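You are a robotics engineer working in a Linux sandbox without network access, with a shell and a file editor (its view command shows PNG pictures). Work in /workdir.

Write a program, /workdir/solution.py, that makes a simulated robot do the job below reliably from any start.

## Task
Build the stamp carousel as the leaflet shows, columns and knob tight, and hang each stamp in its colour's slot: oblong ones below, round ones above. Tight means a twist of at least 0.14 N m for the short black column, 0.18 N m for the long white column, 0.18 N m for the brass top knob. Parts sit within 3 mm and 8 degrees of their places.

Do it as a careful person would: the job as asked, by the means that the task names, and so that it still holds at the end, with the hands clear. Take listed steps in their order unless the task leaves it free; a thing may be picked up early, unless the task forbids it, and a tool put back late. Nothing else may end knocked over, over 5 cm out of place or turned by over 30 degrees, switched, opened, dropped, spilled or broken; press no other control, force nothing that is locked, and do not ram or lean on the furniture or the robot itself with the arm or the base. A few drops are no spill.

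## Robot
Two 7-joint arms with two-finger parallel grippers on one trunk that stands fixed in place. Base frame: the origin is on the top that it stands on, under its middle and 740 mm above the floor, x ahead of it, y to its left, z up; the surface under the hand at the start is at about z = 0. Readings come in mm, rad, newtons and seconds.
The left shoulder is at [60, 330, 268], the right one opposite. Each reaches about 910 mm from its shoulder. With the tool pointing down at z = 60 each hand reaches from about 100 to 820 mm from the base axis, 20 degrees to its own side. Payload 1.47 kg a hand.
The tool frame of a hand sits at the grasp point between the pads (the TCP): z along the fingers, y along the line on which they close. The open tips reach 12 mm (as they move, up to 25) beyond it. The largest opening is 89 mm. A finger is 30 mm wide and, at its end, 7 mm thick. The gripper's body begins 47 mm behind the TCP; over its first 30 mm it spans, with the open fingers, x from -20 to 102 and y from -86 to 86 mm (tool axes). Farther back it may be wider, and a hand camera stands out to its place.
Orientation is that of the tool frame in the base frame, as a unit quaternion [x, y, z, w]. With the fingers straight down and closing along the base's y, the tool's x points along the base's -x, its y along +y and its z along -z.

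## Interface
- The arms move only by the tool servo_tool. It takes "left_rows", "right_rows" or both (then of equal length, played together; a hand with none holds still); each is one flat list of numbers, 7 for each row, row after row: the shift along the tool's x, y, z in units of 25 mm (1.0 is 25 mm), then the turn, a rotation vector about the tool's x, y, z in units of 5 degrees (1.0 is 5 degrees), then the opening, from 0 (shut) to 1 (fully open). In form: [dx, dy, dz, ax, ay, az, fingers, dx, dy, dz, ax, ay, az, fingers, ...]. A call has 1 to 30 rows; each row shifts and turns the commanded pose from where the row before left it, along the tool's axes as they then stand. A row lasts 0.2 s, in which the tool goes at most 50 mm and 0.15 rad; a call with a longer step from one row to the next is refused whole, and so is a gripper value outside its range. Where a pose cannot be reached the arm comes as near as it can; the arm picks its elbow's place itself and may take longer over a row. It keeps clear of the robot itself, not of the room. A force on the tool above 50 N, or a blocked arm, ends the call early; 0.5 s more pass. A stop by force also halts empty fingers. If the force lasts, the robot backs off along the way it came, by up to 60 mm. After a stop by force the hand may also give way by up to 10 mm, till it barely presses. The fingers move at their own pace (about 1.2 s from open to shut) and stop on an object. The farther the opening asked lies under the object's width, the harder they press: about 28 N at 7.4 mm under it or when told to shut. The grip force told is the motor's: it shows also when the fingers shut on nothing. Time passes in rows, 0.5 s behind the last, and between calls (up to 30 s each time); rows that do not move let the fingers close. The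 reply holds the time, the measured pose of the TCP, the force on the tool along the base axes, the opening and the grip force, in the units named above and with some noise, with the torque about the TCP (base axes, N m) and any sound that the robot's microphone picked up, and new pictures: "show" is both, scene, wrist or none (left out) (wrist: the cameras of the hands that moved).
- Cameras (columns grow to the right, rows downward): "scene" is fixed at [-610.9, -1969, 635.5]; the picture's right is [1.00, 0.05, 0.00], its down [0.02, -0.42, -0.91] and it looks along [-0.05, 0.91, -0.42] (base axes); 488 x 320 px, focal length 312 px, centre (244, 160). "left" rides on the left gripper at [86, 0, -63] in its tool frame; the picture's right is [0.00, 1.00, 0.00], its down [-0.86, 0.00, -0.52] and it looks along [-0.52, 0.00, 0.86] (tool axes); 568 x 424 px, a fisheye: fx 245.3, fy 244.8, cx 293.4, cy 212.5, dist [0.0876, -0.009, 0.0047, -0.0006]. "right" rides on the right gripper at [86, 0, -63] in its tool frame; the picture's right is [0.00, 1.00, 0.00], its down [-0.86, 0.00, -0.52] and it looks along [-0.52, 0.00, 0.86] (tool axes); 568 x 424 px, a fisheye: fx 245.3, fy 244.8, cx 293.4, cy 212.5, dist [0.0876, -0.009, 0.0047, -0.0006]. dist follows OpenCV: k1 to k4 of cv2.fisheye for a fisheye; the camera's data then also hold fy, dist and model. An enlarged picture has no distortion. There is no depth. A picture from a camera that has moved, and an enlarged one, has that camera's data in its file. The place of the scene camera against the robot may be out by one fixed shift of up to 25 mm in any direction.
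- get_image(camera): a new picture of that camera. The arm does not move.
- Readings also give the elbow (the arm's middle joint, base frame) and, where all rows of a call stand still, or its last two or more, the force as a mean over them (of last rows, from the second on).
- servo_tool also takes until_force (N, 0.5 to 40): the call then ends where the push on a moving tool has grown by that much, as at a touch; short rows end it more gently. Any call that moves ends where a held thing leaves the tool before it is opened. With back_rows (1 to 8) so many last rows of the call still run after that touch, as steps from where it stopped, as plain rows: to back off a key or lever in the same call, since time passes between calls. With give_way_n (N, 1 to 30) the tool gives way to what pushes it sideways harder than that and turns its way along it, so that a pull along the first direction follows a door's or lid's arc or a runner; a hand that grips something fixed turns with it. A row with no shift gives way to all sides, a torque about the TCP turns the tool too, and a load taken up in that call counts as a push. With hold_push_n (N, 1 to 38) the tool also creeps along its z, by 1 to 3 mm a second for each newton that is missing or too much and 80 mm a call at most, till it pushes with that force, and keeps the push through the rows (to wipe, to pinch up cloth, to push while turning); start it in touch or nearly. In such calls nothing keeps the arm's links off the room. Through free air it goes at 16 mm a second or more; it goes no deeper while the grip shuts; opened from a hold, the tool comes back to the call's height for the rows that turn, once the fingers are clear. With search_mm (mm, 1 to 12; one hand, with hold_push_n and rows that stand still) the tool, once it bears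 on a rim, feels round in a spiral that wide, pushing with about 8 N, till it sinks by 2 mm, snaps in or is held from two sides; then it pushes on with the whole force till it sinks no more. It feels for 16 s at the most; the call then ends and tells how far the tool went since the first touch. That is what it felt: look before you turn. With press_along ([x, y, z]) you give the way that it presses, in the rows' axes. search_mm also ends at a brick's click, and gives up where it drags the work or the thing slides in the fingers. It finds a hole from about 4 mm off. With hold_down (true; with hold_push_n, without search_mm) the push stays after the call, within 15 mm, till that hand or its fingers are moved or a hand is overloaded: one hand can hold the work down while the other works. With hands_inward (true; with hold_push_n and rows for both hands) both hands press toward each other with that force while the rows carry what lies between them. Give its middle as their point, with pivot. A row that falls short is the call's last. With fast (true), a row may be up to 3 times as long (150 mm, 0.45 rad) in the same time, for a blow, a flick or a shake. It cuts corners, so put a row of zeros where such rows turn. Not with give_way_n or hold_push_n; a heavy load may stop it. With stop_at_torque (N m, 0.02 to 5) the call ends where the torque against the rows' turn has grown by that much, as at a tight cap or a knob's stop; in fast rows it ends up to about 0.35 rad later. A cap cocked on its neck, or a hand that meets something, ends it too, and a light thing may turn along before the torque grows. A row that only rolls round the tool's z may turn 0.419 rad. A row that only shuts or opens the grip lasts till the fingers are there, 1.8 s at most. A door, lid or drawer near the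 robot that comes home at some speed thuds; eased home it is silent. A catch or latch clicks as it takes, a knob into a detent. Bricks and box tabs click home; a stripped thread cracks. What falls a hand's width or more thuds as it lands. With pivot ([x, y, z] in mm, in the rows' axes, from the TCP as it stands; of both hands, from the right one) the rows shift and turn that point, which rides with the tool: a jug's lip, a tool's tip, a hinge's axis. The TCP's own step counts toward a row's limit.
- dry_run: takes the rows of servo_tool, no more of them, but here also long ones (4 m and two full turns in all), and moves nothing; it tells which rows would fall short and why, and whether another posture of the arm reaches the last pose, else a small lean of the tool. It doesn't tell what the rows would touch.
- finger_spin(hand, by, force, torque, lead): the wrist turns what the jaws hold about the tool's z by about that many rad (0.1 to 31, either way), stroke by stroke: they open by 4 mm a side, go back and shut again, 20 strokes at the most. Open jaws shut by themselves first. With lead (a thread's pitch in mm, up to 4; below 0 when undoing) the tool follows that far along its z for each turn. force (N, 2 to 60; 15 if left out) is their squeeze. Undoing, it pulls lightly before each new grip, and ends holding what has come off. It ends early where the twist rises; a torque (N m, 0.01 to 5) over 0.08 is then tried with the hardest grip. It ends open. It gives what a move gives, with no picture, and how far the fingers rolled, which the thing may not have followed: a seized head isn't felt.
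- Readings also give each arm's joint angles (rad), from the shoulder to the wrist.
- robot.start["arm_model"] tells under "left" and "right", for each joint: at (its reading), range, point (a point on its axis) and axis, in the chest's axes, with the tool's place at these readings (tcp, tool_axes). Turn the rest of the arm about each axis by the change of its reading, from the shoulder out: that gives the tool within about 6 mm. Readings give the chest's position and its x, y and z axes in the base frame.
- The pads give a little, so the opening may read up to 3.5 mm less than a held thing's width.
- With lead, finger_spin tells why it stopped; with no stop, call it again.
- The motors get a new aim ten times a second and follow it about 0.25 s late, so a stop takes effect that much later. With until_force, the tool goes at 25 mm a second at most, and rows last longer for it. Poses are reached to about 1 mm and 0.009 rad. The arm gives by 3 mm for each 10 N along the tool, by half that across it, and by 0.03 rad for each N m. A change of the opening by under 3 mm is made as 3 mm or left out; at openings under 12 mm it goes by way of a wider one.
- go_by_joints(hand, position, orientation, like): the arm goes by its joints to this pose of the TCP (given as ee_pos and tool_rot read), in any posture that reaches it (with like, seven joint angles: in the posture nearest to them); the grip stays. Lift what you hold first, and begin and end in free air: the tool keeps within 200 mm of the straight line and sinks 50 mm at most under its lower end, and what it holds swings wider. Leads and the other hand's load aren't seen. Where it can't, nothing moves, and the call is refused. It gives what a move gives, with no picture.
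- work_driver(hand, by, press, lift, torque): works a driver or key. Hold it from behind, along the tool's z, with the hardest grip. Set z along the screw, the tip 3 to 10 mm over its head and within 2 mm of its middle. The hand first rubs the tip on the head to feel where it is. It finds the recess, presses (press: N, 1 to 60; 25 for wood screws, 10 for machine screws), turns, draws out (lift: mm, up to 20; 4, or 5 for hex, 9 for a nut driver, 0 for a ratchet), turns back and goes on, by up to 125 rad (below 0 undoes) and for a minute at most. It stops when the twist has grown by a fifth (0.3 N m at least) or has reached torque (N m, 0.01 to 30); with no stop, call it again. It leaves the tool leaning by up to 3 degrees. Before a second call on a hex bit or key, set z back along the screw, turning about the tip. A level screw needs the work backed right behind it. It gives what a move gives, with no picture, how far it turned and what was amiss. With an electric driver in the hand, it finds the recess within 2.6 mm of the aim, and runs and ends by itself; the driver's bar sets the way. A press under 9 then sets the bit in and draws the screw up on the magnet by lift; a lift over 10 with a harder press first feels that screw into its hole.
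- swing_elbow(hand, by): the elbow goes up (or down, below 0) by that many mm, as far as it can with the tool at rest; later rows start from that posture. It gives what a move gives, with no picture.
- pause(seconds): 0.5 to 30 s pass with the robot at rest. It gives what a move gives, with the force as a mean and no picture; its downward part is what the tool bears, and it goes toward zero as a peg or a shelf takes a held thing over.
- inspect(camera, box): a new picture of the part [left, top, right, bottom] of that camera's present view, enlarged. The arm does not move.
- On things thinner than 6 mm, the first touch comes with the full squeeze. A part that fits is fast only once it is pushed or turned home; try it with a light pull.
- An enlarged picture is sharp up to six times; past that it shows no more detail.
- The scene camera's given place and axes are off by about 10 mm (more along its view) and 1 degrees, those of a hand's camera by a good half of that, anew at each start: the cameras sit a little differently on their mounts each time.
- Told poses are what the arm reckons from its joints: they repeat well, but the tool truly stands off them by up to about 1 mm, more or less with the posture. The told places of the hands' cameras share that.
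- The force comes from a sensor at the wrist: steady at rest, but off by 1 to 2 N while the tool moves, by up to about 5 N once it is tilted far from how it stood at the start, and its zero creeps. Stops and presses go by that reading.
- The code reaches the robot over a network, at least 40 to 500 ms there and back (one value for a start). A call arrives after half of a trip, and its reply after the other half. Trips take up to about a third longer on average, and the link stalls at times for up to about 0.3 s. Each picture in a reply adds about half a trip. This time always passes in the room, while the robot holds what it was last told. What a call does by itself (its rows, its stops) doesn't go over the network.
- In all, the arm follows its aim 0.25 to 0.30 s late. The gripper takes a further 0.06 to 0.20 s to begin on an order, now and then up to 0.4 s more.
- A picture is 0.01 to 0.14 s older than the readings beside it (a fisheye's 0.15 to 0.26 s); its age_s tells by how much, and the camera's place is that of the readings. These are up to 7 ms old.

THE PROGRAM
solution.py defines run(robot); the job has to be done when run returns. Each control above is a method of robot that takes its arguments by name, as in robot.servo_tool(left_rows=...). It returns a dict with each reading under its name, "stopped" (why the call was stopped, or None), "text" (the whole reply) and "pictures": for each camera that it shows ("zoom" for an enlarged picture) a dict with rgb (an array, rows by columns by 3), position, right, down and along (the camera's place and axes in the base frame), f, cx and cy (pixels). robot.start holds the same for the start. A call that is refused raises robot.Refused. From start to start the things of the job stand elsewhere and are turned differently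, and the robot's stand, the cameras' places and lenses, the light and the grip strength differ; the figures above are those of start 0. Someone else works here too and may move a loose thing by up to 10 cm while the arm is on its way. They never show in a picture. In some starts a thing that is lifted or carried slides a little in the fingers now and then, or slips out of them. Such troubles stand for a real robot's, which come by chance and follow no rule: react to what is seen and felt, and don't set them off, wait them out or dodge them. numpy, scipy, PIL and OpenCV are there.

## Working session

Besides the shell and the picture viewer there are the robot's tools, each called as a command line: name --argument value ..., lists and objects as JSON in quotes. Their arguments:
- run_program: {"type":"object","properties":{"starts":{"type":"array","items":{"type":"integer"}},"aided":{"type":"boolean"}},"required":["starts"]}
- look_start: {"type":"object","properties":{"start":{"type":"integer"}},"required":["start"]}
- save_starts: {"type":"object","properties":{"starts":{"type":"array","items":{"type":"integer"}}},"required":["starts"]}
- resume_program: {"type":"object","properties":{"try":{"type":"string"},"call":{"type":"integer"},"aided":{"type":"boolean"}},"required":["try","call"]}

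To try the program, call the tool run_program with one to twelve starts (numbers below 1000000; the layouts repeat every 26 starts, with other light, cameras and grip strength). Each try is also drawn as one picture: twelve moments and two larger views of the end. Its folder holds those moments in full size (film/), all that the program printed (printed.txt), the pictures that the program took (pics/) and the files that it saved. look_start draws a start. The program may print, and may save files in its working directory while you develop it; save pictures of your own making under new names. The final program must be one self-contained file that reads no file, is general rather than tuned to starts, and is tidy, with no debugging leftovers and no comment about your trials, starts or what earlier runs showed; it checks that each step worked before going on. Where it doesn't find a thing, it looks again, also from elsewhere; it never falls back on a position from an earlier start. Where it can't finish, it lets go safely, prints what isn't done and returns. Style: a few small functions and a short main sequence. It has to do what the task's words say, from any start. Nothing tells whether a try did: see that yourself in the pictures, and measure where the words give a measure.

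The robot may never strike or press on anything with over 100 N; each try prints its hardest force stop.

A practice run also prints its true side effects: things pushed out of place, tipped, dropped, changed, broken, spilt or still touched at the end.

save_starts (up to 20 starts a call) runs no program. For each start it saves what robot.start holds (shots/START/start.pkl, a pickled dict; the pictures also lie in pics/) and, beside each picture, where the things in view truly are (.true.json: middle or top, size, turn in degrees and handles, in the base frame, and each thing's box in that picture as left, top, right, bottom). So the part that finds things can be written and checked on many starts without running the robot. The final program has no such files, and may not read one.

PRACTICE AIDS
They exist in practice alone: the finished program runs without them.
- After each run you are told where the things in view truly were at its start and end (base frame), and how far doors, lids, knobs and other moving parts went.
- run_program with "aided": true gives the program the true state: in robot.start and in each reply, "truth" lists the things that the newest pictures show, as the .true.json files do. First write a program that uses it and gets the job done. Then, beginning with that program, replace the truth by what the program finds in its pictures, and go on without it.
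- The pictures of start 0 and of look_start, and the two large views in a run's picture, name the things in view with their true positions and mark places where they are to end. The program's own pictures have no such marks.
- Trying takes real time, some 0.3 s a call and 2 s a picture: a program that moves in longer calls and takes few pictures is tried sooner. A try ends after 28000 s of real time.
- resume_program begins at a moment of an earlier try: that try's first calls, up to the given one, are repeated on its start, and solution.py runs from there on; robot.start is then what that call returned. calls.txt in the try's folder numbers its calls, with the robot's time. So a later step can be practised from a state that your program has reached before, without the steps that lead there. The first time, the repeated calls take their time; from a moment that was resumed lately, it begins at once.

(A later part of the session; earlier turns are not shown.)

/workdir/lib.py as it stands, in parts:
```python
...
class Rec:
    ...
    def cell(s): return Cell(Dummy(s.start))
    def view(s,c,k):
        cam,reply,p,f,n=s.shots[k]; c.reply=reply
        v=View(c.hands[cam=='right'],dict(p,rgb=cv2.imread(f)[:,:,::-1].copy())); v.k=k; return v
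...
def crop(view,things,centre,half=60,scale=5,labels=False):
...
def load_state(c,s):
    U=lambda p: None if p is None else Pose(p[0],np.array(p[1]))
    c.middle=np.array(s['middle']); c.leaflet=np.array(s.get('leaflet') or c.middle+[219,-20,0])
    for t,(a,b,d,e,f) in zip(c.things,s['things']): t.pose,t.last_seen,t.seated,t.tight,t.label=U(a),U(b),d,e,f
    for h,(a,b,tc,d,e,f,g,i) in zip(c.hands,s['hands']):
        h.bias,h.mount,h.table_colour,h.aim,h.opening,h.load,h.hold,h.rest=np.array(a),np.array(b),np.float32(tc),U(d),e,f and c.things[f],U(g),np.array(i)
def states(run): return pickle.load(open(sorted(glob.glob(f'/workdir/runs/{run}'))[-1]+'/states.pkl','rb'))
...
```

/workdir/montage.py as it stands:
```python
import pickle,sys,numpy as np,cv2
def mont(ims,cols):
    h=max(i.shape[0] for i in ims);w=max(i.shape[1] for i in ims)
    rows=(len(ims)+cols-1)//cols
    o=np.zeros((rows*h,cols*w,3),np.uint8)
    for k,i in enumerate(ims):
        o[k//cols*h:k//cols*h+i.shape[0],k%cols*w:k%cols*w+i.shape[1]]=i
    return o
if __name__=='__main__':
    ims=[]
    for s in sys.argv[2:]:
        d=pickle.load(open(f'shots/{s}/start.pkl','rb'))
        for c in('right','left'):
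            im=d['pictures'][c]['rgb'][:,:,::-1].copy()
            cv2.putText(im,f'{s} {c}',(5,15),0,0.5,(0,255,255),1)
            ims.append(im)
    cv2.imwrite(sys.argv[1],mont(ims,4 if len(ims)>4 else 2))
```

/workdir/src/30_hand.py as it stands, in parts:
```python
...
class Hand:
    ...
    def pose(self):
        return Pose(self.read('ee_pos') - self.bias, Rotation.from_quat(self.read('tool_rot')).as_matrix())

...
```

```bash
cd /workdir; cat > t105.py <<'E'
from lib import *
import sys
rows=[]
for a in sys.argv[1:]:
    run,n,z=a.split(':'); r=Rec(run); S=states(run); c=r.cell(); n=max(k for k in S if isinstance(k,int) and k<=int(n)); load_state(c,S[n])
    ks=[k for k,s in enumerate(r.shots) if s[4]>n][:12]; pick=[ks[0],ks[2],ks[5],ks[8]]
    rows.append(np.hstack([cv2.resize(crop(r.view(c,k),[],c.base.pose.p+float(z)*Z,130,2),(400,400)) for k in pick])); print(run,n)
cv2.imwrite('v/a.png',np.vstack(rows))
E
for r in 069_start29 069_start35 069_start40; do grep -A8 "DROP \(large\|blue oblong\|long white\)" runs/$r/log.txt | grep "STATE" | head -1; done
```

```text
# STATE 242
# STATE 161
# STATE 269
```

```bash
cd /workdir && ls && wc -l src/*.py && cat bx.py | head -80
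```

```text
ba.py
body.py
bx.py
bx.sh
cam.py
devlog.py
drop.py
drop2.py
e.py
e1.py
e2.py
e3.py
e4.py
e_arm.py
ed.py
exp_base.py
found
kin.py
lg.sh
lib.py
lib0.py
lib1.py
m2.py
meas.py
mk.sh
mkfound.py
mock.py
montage.py
off.py
p1.py
pics
room0.py
runs
shots
show.py
solution.py
src
src_047
src_054
src_056
src_064
st.sh
start0
t1.py
t10.py
t100.py
t101.py
t102.py
t103.py
t104.py
t105.py
t11.py
t12.py
t13.py
t14.py
t15.py
t16.py
t17.py
t18.py
t19.py
t2.py
t20.py
t21.py
t22.py
t23.py
t24.py
t25.py
t26.py
t27.py
t28.py
t29.py
t3.py
t30.py
t31.py
t32.py
t33.py
t34.py
t35.py
t36.py
t37.py
t38.py
t39.py
t3b.py
t4.py
t40.py
t41.py
t42.py
t43.py
t44.py
t45.py
t46.py
t47.py
t48.py
t49.py
t5.py
t50.py
t51.py
t52.py
t53.py
t54.py
t55.py
t56.py
t57.py
t58.py
t59.py
t6.py
t60.py
t61.py
t62.py
t63.py
t64.py
t65.py
t66.py
t67.py
t68.py
t69.py
t7.py
t70.py
t71.py
t72.py
t73.py
t74.py
t75.py
t76.py
t77.py
t78.py
t79.py
t8.py
t80.py
t81.py
t82.py
t83.py
t84.py
t85.py
t86.py
t87.py
t88.py
t89.py
t9.py
t90.py
t91.py
t92.py
t93.py
t94.py
t95.py
t96.py
t97.py
t98.py
t99.py
t_kin.py
topview.py
v
vis0.py
    18 src/00_head.py
   149 src/10_geometry.py
   158 src/15_things.py
   104 src/20_arm.py
   259 src/25_vision.py
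   259 src/30_hand.py
    91 src/40_cell.py
   468 src/50_find.py
   284 src/60_plan.py
   262 src/70_steps.py
    88 src/80_main.py
  2140 total
import sys,glob,pickle,json
# usage: bx.py [stop=NAME] [run=RUN call=N] [multi=RUN:N,RUN:N] [exp=FILE] [final=1]
o=dict(a.split('=') for a in sys.argv[1:])
src=''.join(open(f).read() for f in sorted(glob.glob('src/*.py')))
if 'final' in o: open('solution.py','w').write(src); sys.exit()
if 'run' in o: o['multi']=o['run']+':'+o['call']
S={}
for item in o['multi'].split(',') if 'multi' in o else ():
    run,n=item.split(':'); d=sorted(glob.glob('runs/'+run))[-1]; state=pickle.load(open(d+'/states.pkl','rb'))[int(n)]
    rec=[r[2] for r in pickle.load(open(d+'/rec.pkl','rb')) if not isinstance(r[2],str)]
    start=json.loads(json.dumps({k:rec[0][k] for k in('arm_model','chest position')},default=lambda a:a.tolist()))
    r=next(r for r in rec[int(n)::-1] if 'left_ee_pos' in r); S[(r['t'],*map(float,r['left_ee_pos']),*map(float,r['right_ee_pos']))]=state,start
open('solution.py','w').write(src+open('devlog.py').read()+f'STOP={o.get("stop")!r}\nSTATES={S!r}\nOPT={o!r}\n'+open('body.py').read()+(open(o['exp']).read() if 'exp' in o else ''))
```

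```bash
cd /workdir && cat src/00_head.py src/10_geometry.py src/15_things.py src/20_arm.py
```

```text
"""Builds the stamp carousel and hangs its stamps.

The hands' cameras find the things by their colours and outlines. The things are then fitted one by one, in the
leaflet's order. Each step is planned from what is known at that moment and checked by sight or by touch; a step that
does not work out raises Trouble and is planned anew.
"""
from contextlib import suppress
from functools import lru_cache
from itertools import groupby, islice, product

import cv2
import numpy as np
from scipy.optimize import least_squares
from scipy.sparse.csgraph import dijkstra
from scipy.spatial.distance import cdist
from scipy.spatial.transform import Rotation


# ---------------------------------------------------------------- geometry

X, Y, Z = np.eye(3)
RANDOM = np.random.default_rng(0)


class Trouble(Exception):
    """A step did not work out and has to be planned anew."""


class NoWay(Trouble):
    """An arm cannot get to a posture."""


def turn(axis, angle):
    x, y, z = axis
    k = np.array([[0, -z, y], [z, 0, -x], [-y, x, 0]])
    return np.eye(3) + np.sin(angle) * k + (1 - np.cos(angle)) * k @ k


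def rotvec(matrix):
    return Rotation.from_matrix(matrix).as_rotvec()


def from_rotvec(vector):
    return Rotation.from_rotvec(vector).as_matrix()


def unit(v):
    return v / (np.linalg.norm(v, axis=-1, keepdims=True) + 1e-12)


def heading(angle):
    return np.array([np.cos(angle), np.sin(angle), 0.0])


def circle(count):
    return np.array([heading(2 * np.pi * k / count) for k in range(count)])


def bearing(v):
    return np.arctan2(v[1], v[0])


def wrap(angle, period=2 * np.pi):
    return (angle + period / 2) % period - period / 2


def frame(z, x):
    """Axes with the given z, and an x as near as can be to the given one."""
    y = unit(np.cross(z, x))
    return np.stack([np.cross(y, unit(z)), y, unit(z)], 1)


def down(yaw):
    """Tool axes with the fingers straight down and the camera toward yaw."""
    return frame(-Z, heading(yaw))


class Pose:
    def __init__(self, p=(0, 0, 0), R=np.eye(3)):
        self.p, self.R = np.array(p, float), R

    def __matmul__(self, other):
        if isinstance(other, Pose):
            return Pose(self.p + self.R @ other.p, self.R @ other.R)
        return np.asarray(other) @ self.R.T + self.p

    def __add__(self, shift):
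        return Pose(self.p + shift, self.R)

    def __sub__(self, shift):
        return Pose(self.p - shift, self.R)

    def inverse(self):
        return Pose(-self.R.T @ self.p, self.R.T)

    def nudged(self, shift, spin=(0, 0, 0)):
        """Shifted along and turned about its own axes."""
        return self @ Pose(shift, from_rotvec(spin))

    @property
    def yaw(self):
        return bearing(self.R[:, 0])

    @property
    def axis(self):
        return self.R[:, 2]


def upright(position, yaw=0.0):
    return Pose(position, turn(Z, yaw))


def turned_about(pose, point, angle):
    """The pose after a turn about the vertical through the point."""
    return upright(point, angle) @ (pose - point)


def apart(a, b):
    """The distance between two points as seen from above."""
    return np.hypot(*(a - b)[:2])


def alike(a, b):
    return np.linalg.norm(a.p - b.p) < 30 and np.linalg.norm(rotvec(a.R.T @ b.R)) < 0.6


class Solids:
    """Boxes and cylinders, each given as (pose, half sizes); a cylinder has two: radius and half length."""

    def __init__(self, items):
        self.p = np.array([pose.p for pose, _ in items])[:, None]
        self.R = np.array([pose.R for pose, _ in items])
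        self.half = np.array([[h[0], h[-2] if len(h) == 3 else 1e6, h[-1]] for _, h in items])[:, None]
        self.round = np.array([len(h) == 2 for _, h in items])[:, None]

    def gap(self, balls):
        """The distance of each ball (x, y, z, radius) from the nearest solid."""
        local = np.abs((balls[:, :3] - self.p) @ self.R)
        local[..., 0] = np.where(self.round, np.hypot(local[..., 0], local[..., 1]), local[..., 0])
        out = local - self.half
        distance = np.linalg.norm(np.maximum(out, 0), axis=2) + np.minimum(out.max(2), 0)
        return distance.min(0) - balls[:, 3]

    def hide(self, points, eye):
        """For each solid and point, whether the solid stands between the point and the eye."""
        start, way = (eye - self.p) @ self.R, (points - eye) @ self.R + 1e-9
        middle, spread = -start / way, self.half / np.abs(way)
        first, last = (middle - spread).max(2), (middle + spread).min(2)
        square = (way[..., :2] ** 2).sum(2)
        middle = -(start[..., :2] * way[..., :2]).sum(2) / square
        spread = middle ** 2 + (self.half[..., 0] ** 2 - (start[..., :2] ** 2).sum(2)) / square
        spread = np.where(self.round, np.sqrt(np.maximum(spread, 0)), np.inf)
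        return np.minimum(np.minimum(last, middle + spread), 0.997) > np.maximum(np.maximum(first, middle - spread), 0)


def ball_gap(a, b):
    return (cdist(a[:, :3], b[:, :3]) - a[:, 3:] - b[:, 3]).min()


def ball_row(a, b, radius, count):
    return np.c_[np.linspace(a, b, count), np.full(count, radius)]


def placed(pose, balls):
    return np.c_[pose @ balls[:, :3], balls[:, 3]]


# ---------------------------------------------------------------- the things of the job

LOWER_COLOURS = 'red', 'orange', 'yellow', 'green', 'teal', 'blue', 'purple', 'black'
UPPER_COLOURS = 'red', 'white', 'green', 'yellow', 'blue', 'black'
LYING = frame(X, Z)


class Part:
    """A convex piece of a thing, in the thing's frame."""

    def __init__(self, colour, corners, is_round=True):
        self.colour, self.corners = colour, corners
        low, high = corners.min(0), corners.max(0)
        self.middle, half = (low + high) / 2, (high - low) / 2
        self.half = half[::2] if is_round else half
        spread = corners[np.linspace(0, len(corners) - 1, 19).astype(int)] - self.middle
        self.probes = self.middle + np.vstack([0.75 * spread, 0.35 * spread[::4]])


def turned(colour, *profile, at=0):
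    """A part of round section, from its (radius, height) pairs."""
    ring = circle(48 if profile[0][0] > 40 else 24)
    return Part(colour, at + np.vstack([radius * ring + height * Z for radius, height in profile]))


class Kind:
    """A thing's shape, standing on its origin with z up, and how it is gripped."""

    def __init__(self, parts, main, tips, width, marks=(), details=(), labels=(), sides=(), rests=(Pose(),), turns=1):
        self.parts, self.main = parts, parts[main]
        self.marks, self.details, self.labels = list(marks), list(details), list(labels)
        self.faint = self.main.colour == 'white' and main > 0  # then it is told by the colour of its foot
        self.cues = [self.main, *self.marks[:1], *parts[:self.faint]]
        self.telling = {0, main, -1} | {k for k, part in enumerate(parts) if part.colour == 'steel'}
        self.tips, self.width = tips, width  # from above: the fingertips' height and what they close on
        self.sides = sides  # the heights at which it can be taken from the side
        self.rests, self.turns = rests, turns  # how it may lie on the table, the usual way first
        self.height = max(part.corners[:, 2].max() for part in parts)
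        self.radius = max(np.hypot(*part.corners[:, :2].T).max() for part in parts)
        self.is_plate = self.radius > 50
        self.balls = np.vstack([covering(part) for part in parts])

    def lowest(self, pose):
        return min((pose @ part.corners)[:, 2].min() for part in self.parts)

    def rests_as_usual(self, pose):
        return abs(pose.axis[2] - self.rests[0].axis[2]) < 0.3


def covering(part):
    """Balls that fill out a part, for keeping it clear of things while it is carried."""
    half = part.half
    if len(half) == 3:
        return np.array([[x, y, part.middle[2], half[2]] for x in (-4, 4) for y in np.linspace(-14, 14, 4)])
    if half[0] > 40:
        return np.array([[*(r * heading(a) + part.middle), 4] for r in (half[0] - 4, 0.6 * half[0])
                         for a in np.linspace(0, 2 * np.pi, 32, endpoint=False)])
    radius = min(half)
    if half[0] > 1.2 * radius:
        return np.array([[*((half[0] - radius) * heading(a) + part.middle), radius] for a in np.arange(6) * np.pi / 3])
    end = (half[1] - radius) * Z
    return ball_row(part.middle - end, part.middle + end, radius, int(end[2] / radius * 1.5) + 2)


def column_kind(colour, length):
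    parts = [turned(colour, (12.7, 0), (12.7, length)), turned('steel', (3.6, length), (3.6, length + 24))]
    rims = [turned(colour, (12.6, -0.2), (12.6, -0.1)), turned('black', (4, -0.2), (4, -0.1))]
    return Kind(parts, 0, length - 24, 26, details=rims, sides=[14, 21, 6, 0, *range(30, length, 8)],
                rests=[Pose(12.6 * Z, LYING), Pose()])


def disc_kind(radius, colours):
    slots = {colour: 2 * np.pi * k / len(colours) for k, colour in enumerate(colours)}
    dots = [turned(colour, (7.2, 3.1), (7.2, 3.2), at=(radius - 37) * heading(a)) for colour, a in slots.items()]
    notch = np.array([(radius - x, y, 3.1) for x in (3, 22) for y in (-6.2, 6.2)])
    kind = Kind([turned('grey', (radius, 0), (radius, 3)), turned('grey', (15.8, 3), (15.8, 15))], 0, 5.5, 31,
                marks=dots, details=[Part('not grey', notch @ turn(Z, a).T) for a in slots.values()], turns=48)
    kind.slots, kind.hook = slots, radius - 18  # where a stamp hangs
    return kind


def cuboid(colour, *spans):
    return Part(colour, np.array(list(product(*spans)), float), is_round=False)


def stamp_kind(colour, oblong):
    """The label of an oblong stamp faces its x."""
    labels = [cuboid('paper', (9.6, 9.9), (-21, 21), (2, 15.4))] if oblong else []
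    if oblong:
        block = cuboid('wood or paper', (-9.5, 9.5), (-20.7, 20.7), (2.3, 15.8))
        lying = [Pose(10 * Z, LYING), Pose(23.5 * Z, turn(Y, 0.23) @ frame(X, Y))]
    else:
        block, lying = turned('wood', (13.5, 0), (13.5, 15)), [Pose(13.5 * Z, turn(Y, 0.05) @ LYING)]
    head = turned(colour, (5, 40), (8.5, 42), (10.3, 45), (11, 50), (11, 56), (10, 60), (7.5, 63.3), (3.5, 65))
    return Kind([block, turned(colour, (4.3, 15), (4.3, 40)), head], 2, 44, 22, labels=labels, sides=(10, 4, 16),
                rests=[Pose(), *lying], turns=24 if oblong else 1)


BASE = Kind([turned('black', (75, 0), (75, 9)), turned('black', (16, 12), (16, 24)),
             turned('steel', (4, 24), (4, 33))], 0, 14.5, 32)
KNOB = Kind([turned('yellow', (12, 0), (12, 10)), turned('yellow', (12, 10), (15.6, 11.3), (15.6, 25), (11.2, 29.8))],
            1, 11, 32, sides=(-6,), rests=[Pose(), Pose(16 * Z, LYING)])


class Thing:
    def __init__(self, name, kind, support=None, seat=Pose(), twist=0.0, keyed=False):
        self.name, self.kind = name, kind
        self.support, self.seat = support, seat  # what it belongs on, and its pose in that thing's frame
        self.twist, self.keyed = twist, keyed  # the twist that it must hold, and whether it must face a given way
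        self.hangs = seat.p[2] < 0
        self.pose, self.last_seen = None, None  # the pose is None while it is lost or held
        self.seated, self.tight = support is None, not twist
        self.sought = False  # whether it has been looked for in vain
        self.not_at = []  # spots at which a close look did not show it
        self.play = 0  # the extra room that the fingers leave it, after having bumped into something
        self.label = 0.0  # how sure it is that an oblong stamp's label is where its pose says

    @property
    def place(self):
        return self.support.pose @ self.seat

    @property
    def mounted(self):
        """Whether it is at its place on the carousel, well seated or not."""
        return (bool(self.support and self.support.pose) and np.linalg.norm(self.pose.p - self.place.p) < 25
                and self.pose.axis[2] > 0.9)

    @property
    def askew(self):
        """Whether it has been turned from its support's slots by more than the task allows."""
        return self.keyed and abs(wrap(self.pose.yaw - self.support.pose.yaw, np.pi / 4)) > np.radians(8)

    def faces_right(self, pose):
        return not self.keyed or abs(wrap(pose.yaw - self.place.yaw)) < np.radians(5.5 if self.hangs else 3)

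    def rests_on(self, other):
        return self is other or bool(self.support and self.support.rests_on(other))

    def solids(self, pose=None, parts=None):
        return [((pose or self.pose) @ Pose(part.middle), part.half) for part in parts or self.kind.parts]


def stamps_for(disc, oblong):
    return [Thing(f'{colour} {"oblong" if oblong else "round"} stamp', stamp_kind(colour, oblong), disc,
                  upright(disc.kind.hook * heading(angle) - 40 * Z, angle), keyed=oblong)
            for colour, angle in disc.kind.slots.items()]


def job_list(base):
    """The things to be fitted, in the leaflet's order. The discs are put on ahead by what tightening drags them."""
    short = Thing('short black column', column_kind('black', 62), base, Pose(24 * Z), twist=0.14)
    large = Thing('large disc', disc_kind(91.5, LOWER_COLOURS), base, upright(86 * Z, np.radians(-89.5)), keyed=True)
    long = Thing('long white column', column_kind('white', 74), large, Pose(16 * Z), twist=0.18)
    small = Thing('small disc', disc_kind(66.5, UPPER_COLOURS), large, upright(90 * Z, np.radians(6.5)), keyed=True)
    knob = Thing('brass knob', KNOB, small, Pose(16 * Z), twist=0.18)
    return [short, large, long, *stamps_for(large, True), small, knob, *stamps_for(small, False)]


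# ---------------------------------------------------------------- the arms

FULL_OPENING = 88.8
JOINT_MARGIN = 0.04


def fingertip(opening):
    """How far the fingertips reach beyond the TCP."""
    return np.sqrt(55 ** 2 - (opening / 2 - 9.5) ** 2) - 30


@lru_cache(None)
def hand_balls(opening):
    """Balls that cover the gripper and its camera, in the tool frame."""
    tip, half, balls = fingertip(opening), opening / 2, []
    for side in (1, -1):
        balls += [(x, side * (half + 3.5), tip - 4, 4) for x in (-11, -4, 4, 11)]
        balls += [(x, side * (half + 6.5), tip - z, 7) for x in (-8, 0, 8) for z in (15, 26, 37)]
        balls += [(0, side * (half + 7), tip - 48, 14), (0, side * (half + 25), tip - 60, 13),
                  (0, side * (41 + 0.38 * opening), -40 - 0.26 * opening, 13),
                  (0, side * 29, -64, 25), (0, side * 17, -102, 37), (0, side * 15, -140, 41),
                  (-46, side * 6, -90, 15), (-46, side * 6, -106, 15), (86, side * 4, -72, 22)]
    return np.array(balls + [(0, 0, -64, 25), (55, 0, -105, 20), (84, 0, -88, 20)], float)


class Kinematics:
    def __init__(self, model, chest):
        self.at, self.limits = np.array(model['at']), np.array(model['range'])
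        self.points, self.axes = np.array(model['point']) + chest, unit(np.array(model['axis']))
        self.tool = Pose(np.array(model['tcp']) + chest, np.array(model['tool_axes']).T)
        self.shoulder = self.points[0]

    def chain(self, q):
        """The tool's pose, and a point on and the direction of each joint's axis."""
        R, shift, points, axes = np.eye(3), np.zeros(3), [], []
        for point, axis, angle in zip(self.points, self.axes, q - self.at):
            points.append(R @ point + shift)
            axes.append(R @ axis)
            R = R @ turn(axis, angle)
            shift = points[-1] - R @ point
        return Pose(shift, R) @ self.tool, np.array(points), np.array(axes)

    def allows(self, q):
        return q is not None and np.minimum(q - self.limits[:, 0], self.limits[:, 1] - q).min() > JOINT_MARGIN

    def slack(self, q):
        """How far the elbow is from being folded shut; close to that it swings out by itself in straight moves."""
        return self.limits[3, 1] - q[3]

    def ahead(self, q):
        """How far the wrist is ahead of the first axis; over or behind it, the robot may choose another posture."""
        return (self.chain(q)[1][4] - self.shoulder) @ heading(self.axes[0, 2] * q[0])

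    def solve(self, pose, seed):
        """Joint angles near the seed, with its third joint kept and without regard to stops, that reach the pose."""
        q, free = np.array(seed, float), [0, 1, 3, 4, 5, 6]
        for _ in range(25):
            tool, points, axes = self.chain(q)
            error = np.r_[(pose.p - tool.p) / 300, rotvec(pose.R @ tool.R.T)]
            if np.abs(error).max() < 1e-3:
                return wrap(q - self.limits.mean(1)) + self.limits.mean(1)
            jacobian = np.c_[np.cross(axes, tool.p - points) / 300, axes].T[:, free]
            step = np.linalg.solve(jacobian.T @ jacobian + 1e-4 * np.eye(6), jacobian.T @ error)
            q[free] += step * min(1, 0.7 / np.abs(step).max())
        return None

    def postures(self, pose):
        """Postures that reach the pose, the one with the elbow straight above first."""
        wrist = pose @ [0, 0, -240] - self.shoulder
        reach, sense = np.hypot(*wrist[:2]), self.axes[0, 2]
        for swivel in (0, 0.5, -0.5, 1.0, -1.0) if 125 < reach and np.linalg.norm(wrist) < 740 else ():
            q = np.array([sense * bearing(wrist) - swivel, (reach - 480) / 380, swivel, 2.2, 0, 0.9, 0])
            q[6] = -sense * bearing(self.chain(q)[0].R.T @ pose.R[:, 0])
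            q = self.solve(pose, q)
            if self.allows(q):
                yield q

    def folded(self, facing, roll=0, lean=0.9):
        """The posture with the hand drawn in and up toward that bearing, fingers down."""
        return np.array([self.axes[0, 2] * facing, -lean, 0, 2.3, 0, 0.84 + lean, roll])

    def links(self, q):
        """Balls round the upper arm, the forearm and the wrist."""
        _, near, far = self.body(q)
        return np.vstack([near[-4:], far])

    def body(self, q):
        """The tool's pose, balls round the arm's near part and balls round its far part."""
        tool, points, axes = self.chain(q)
        shoulder, elbow, wrist = points[1], points[3], points[4]
        along = axes[4] * np.sign(axes[4] @ (wrist - elbow))
        foot, bend = shoulder * [1, 1, 0], wrist - 228 * along
        out = -self.axes[0, 2] * axes  # the arms are mirror images
        near = [ball_row(foot + 30 * Z, foot + 78 * Z, 67, 2), ball_row(foot + 125 * Z, shoulder, 55, 4),
                ball_row(shoulder - 88 * out[1], shoulder + 25 * out[1], 47, 3),
                ball_row(0.67 * shoulder + 0.33 * points[2] - 55 * out[1], points[2], 56, 4)]
        far = [ball_row(elbow - 5 * out[3], elbow + 85 * out[3], 56, 3),
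               ball_row(elbow + 84 * out[3], bend + 82 * out[3], 46, 3)[1:],
               ball_row(bend + 12 * out[3], bend + 100 * along, 52, 3),
               ball_row(wrist - 75 * along + 45 * out[5], wrist + 55 * out[5], 45, 2),
               ball_row(wrist, tool @ [0, 0, -250], 46, 2), ball_row(tool @ [0, 0, -212], tool @ [0, 0, -175], 46, 2)]
        return tool, np.vstack(near), np.vstack(far)
```

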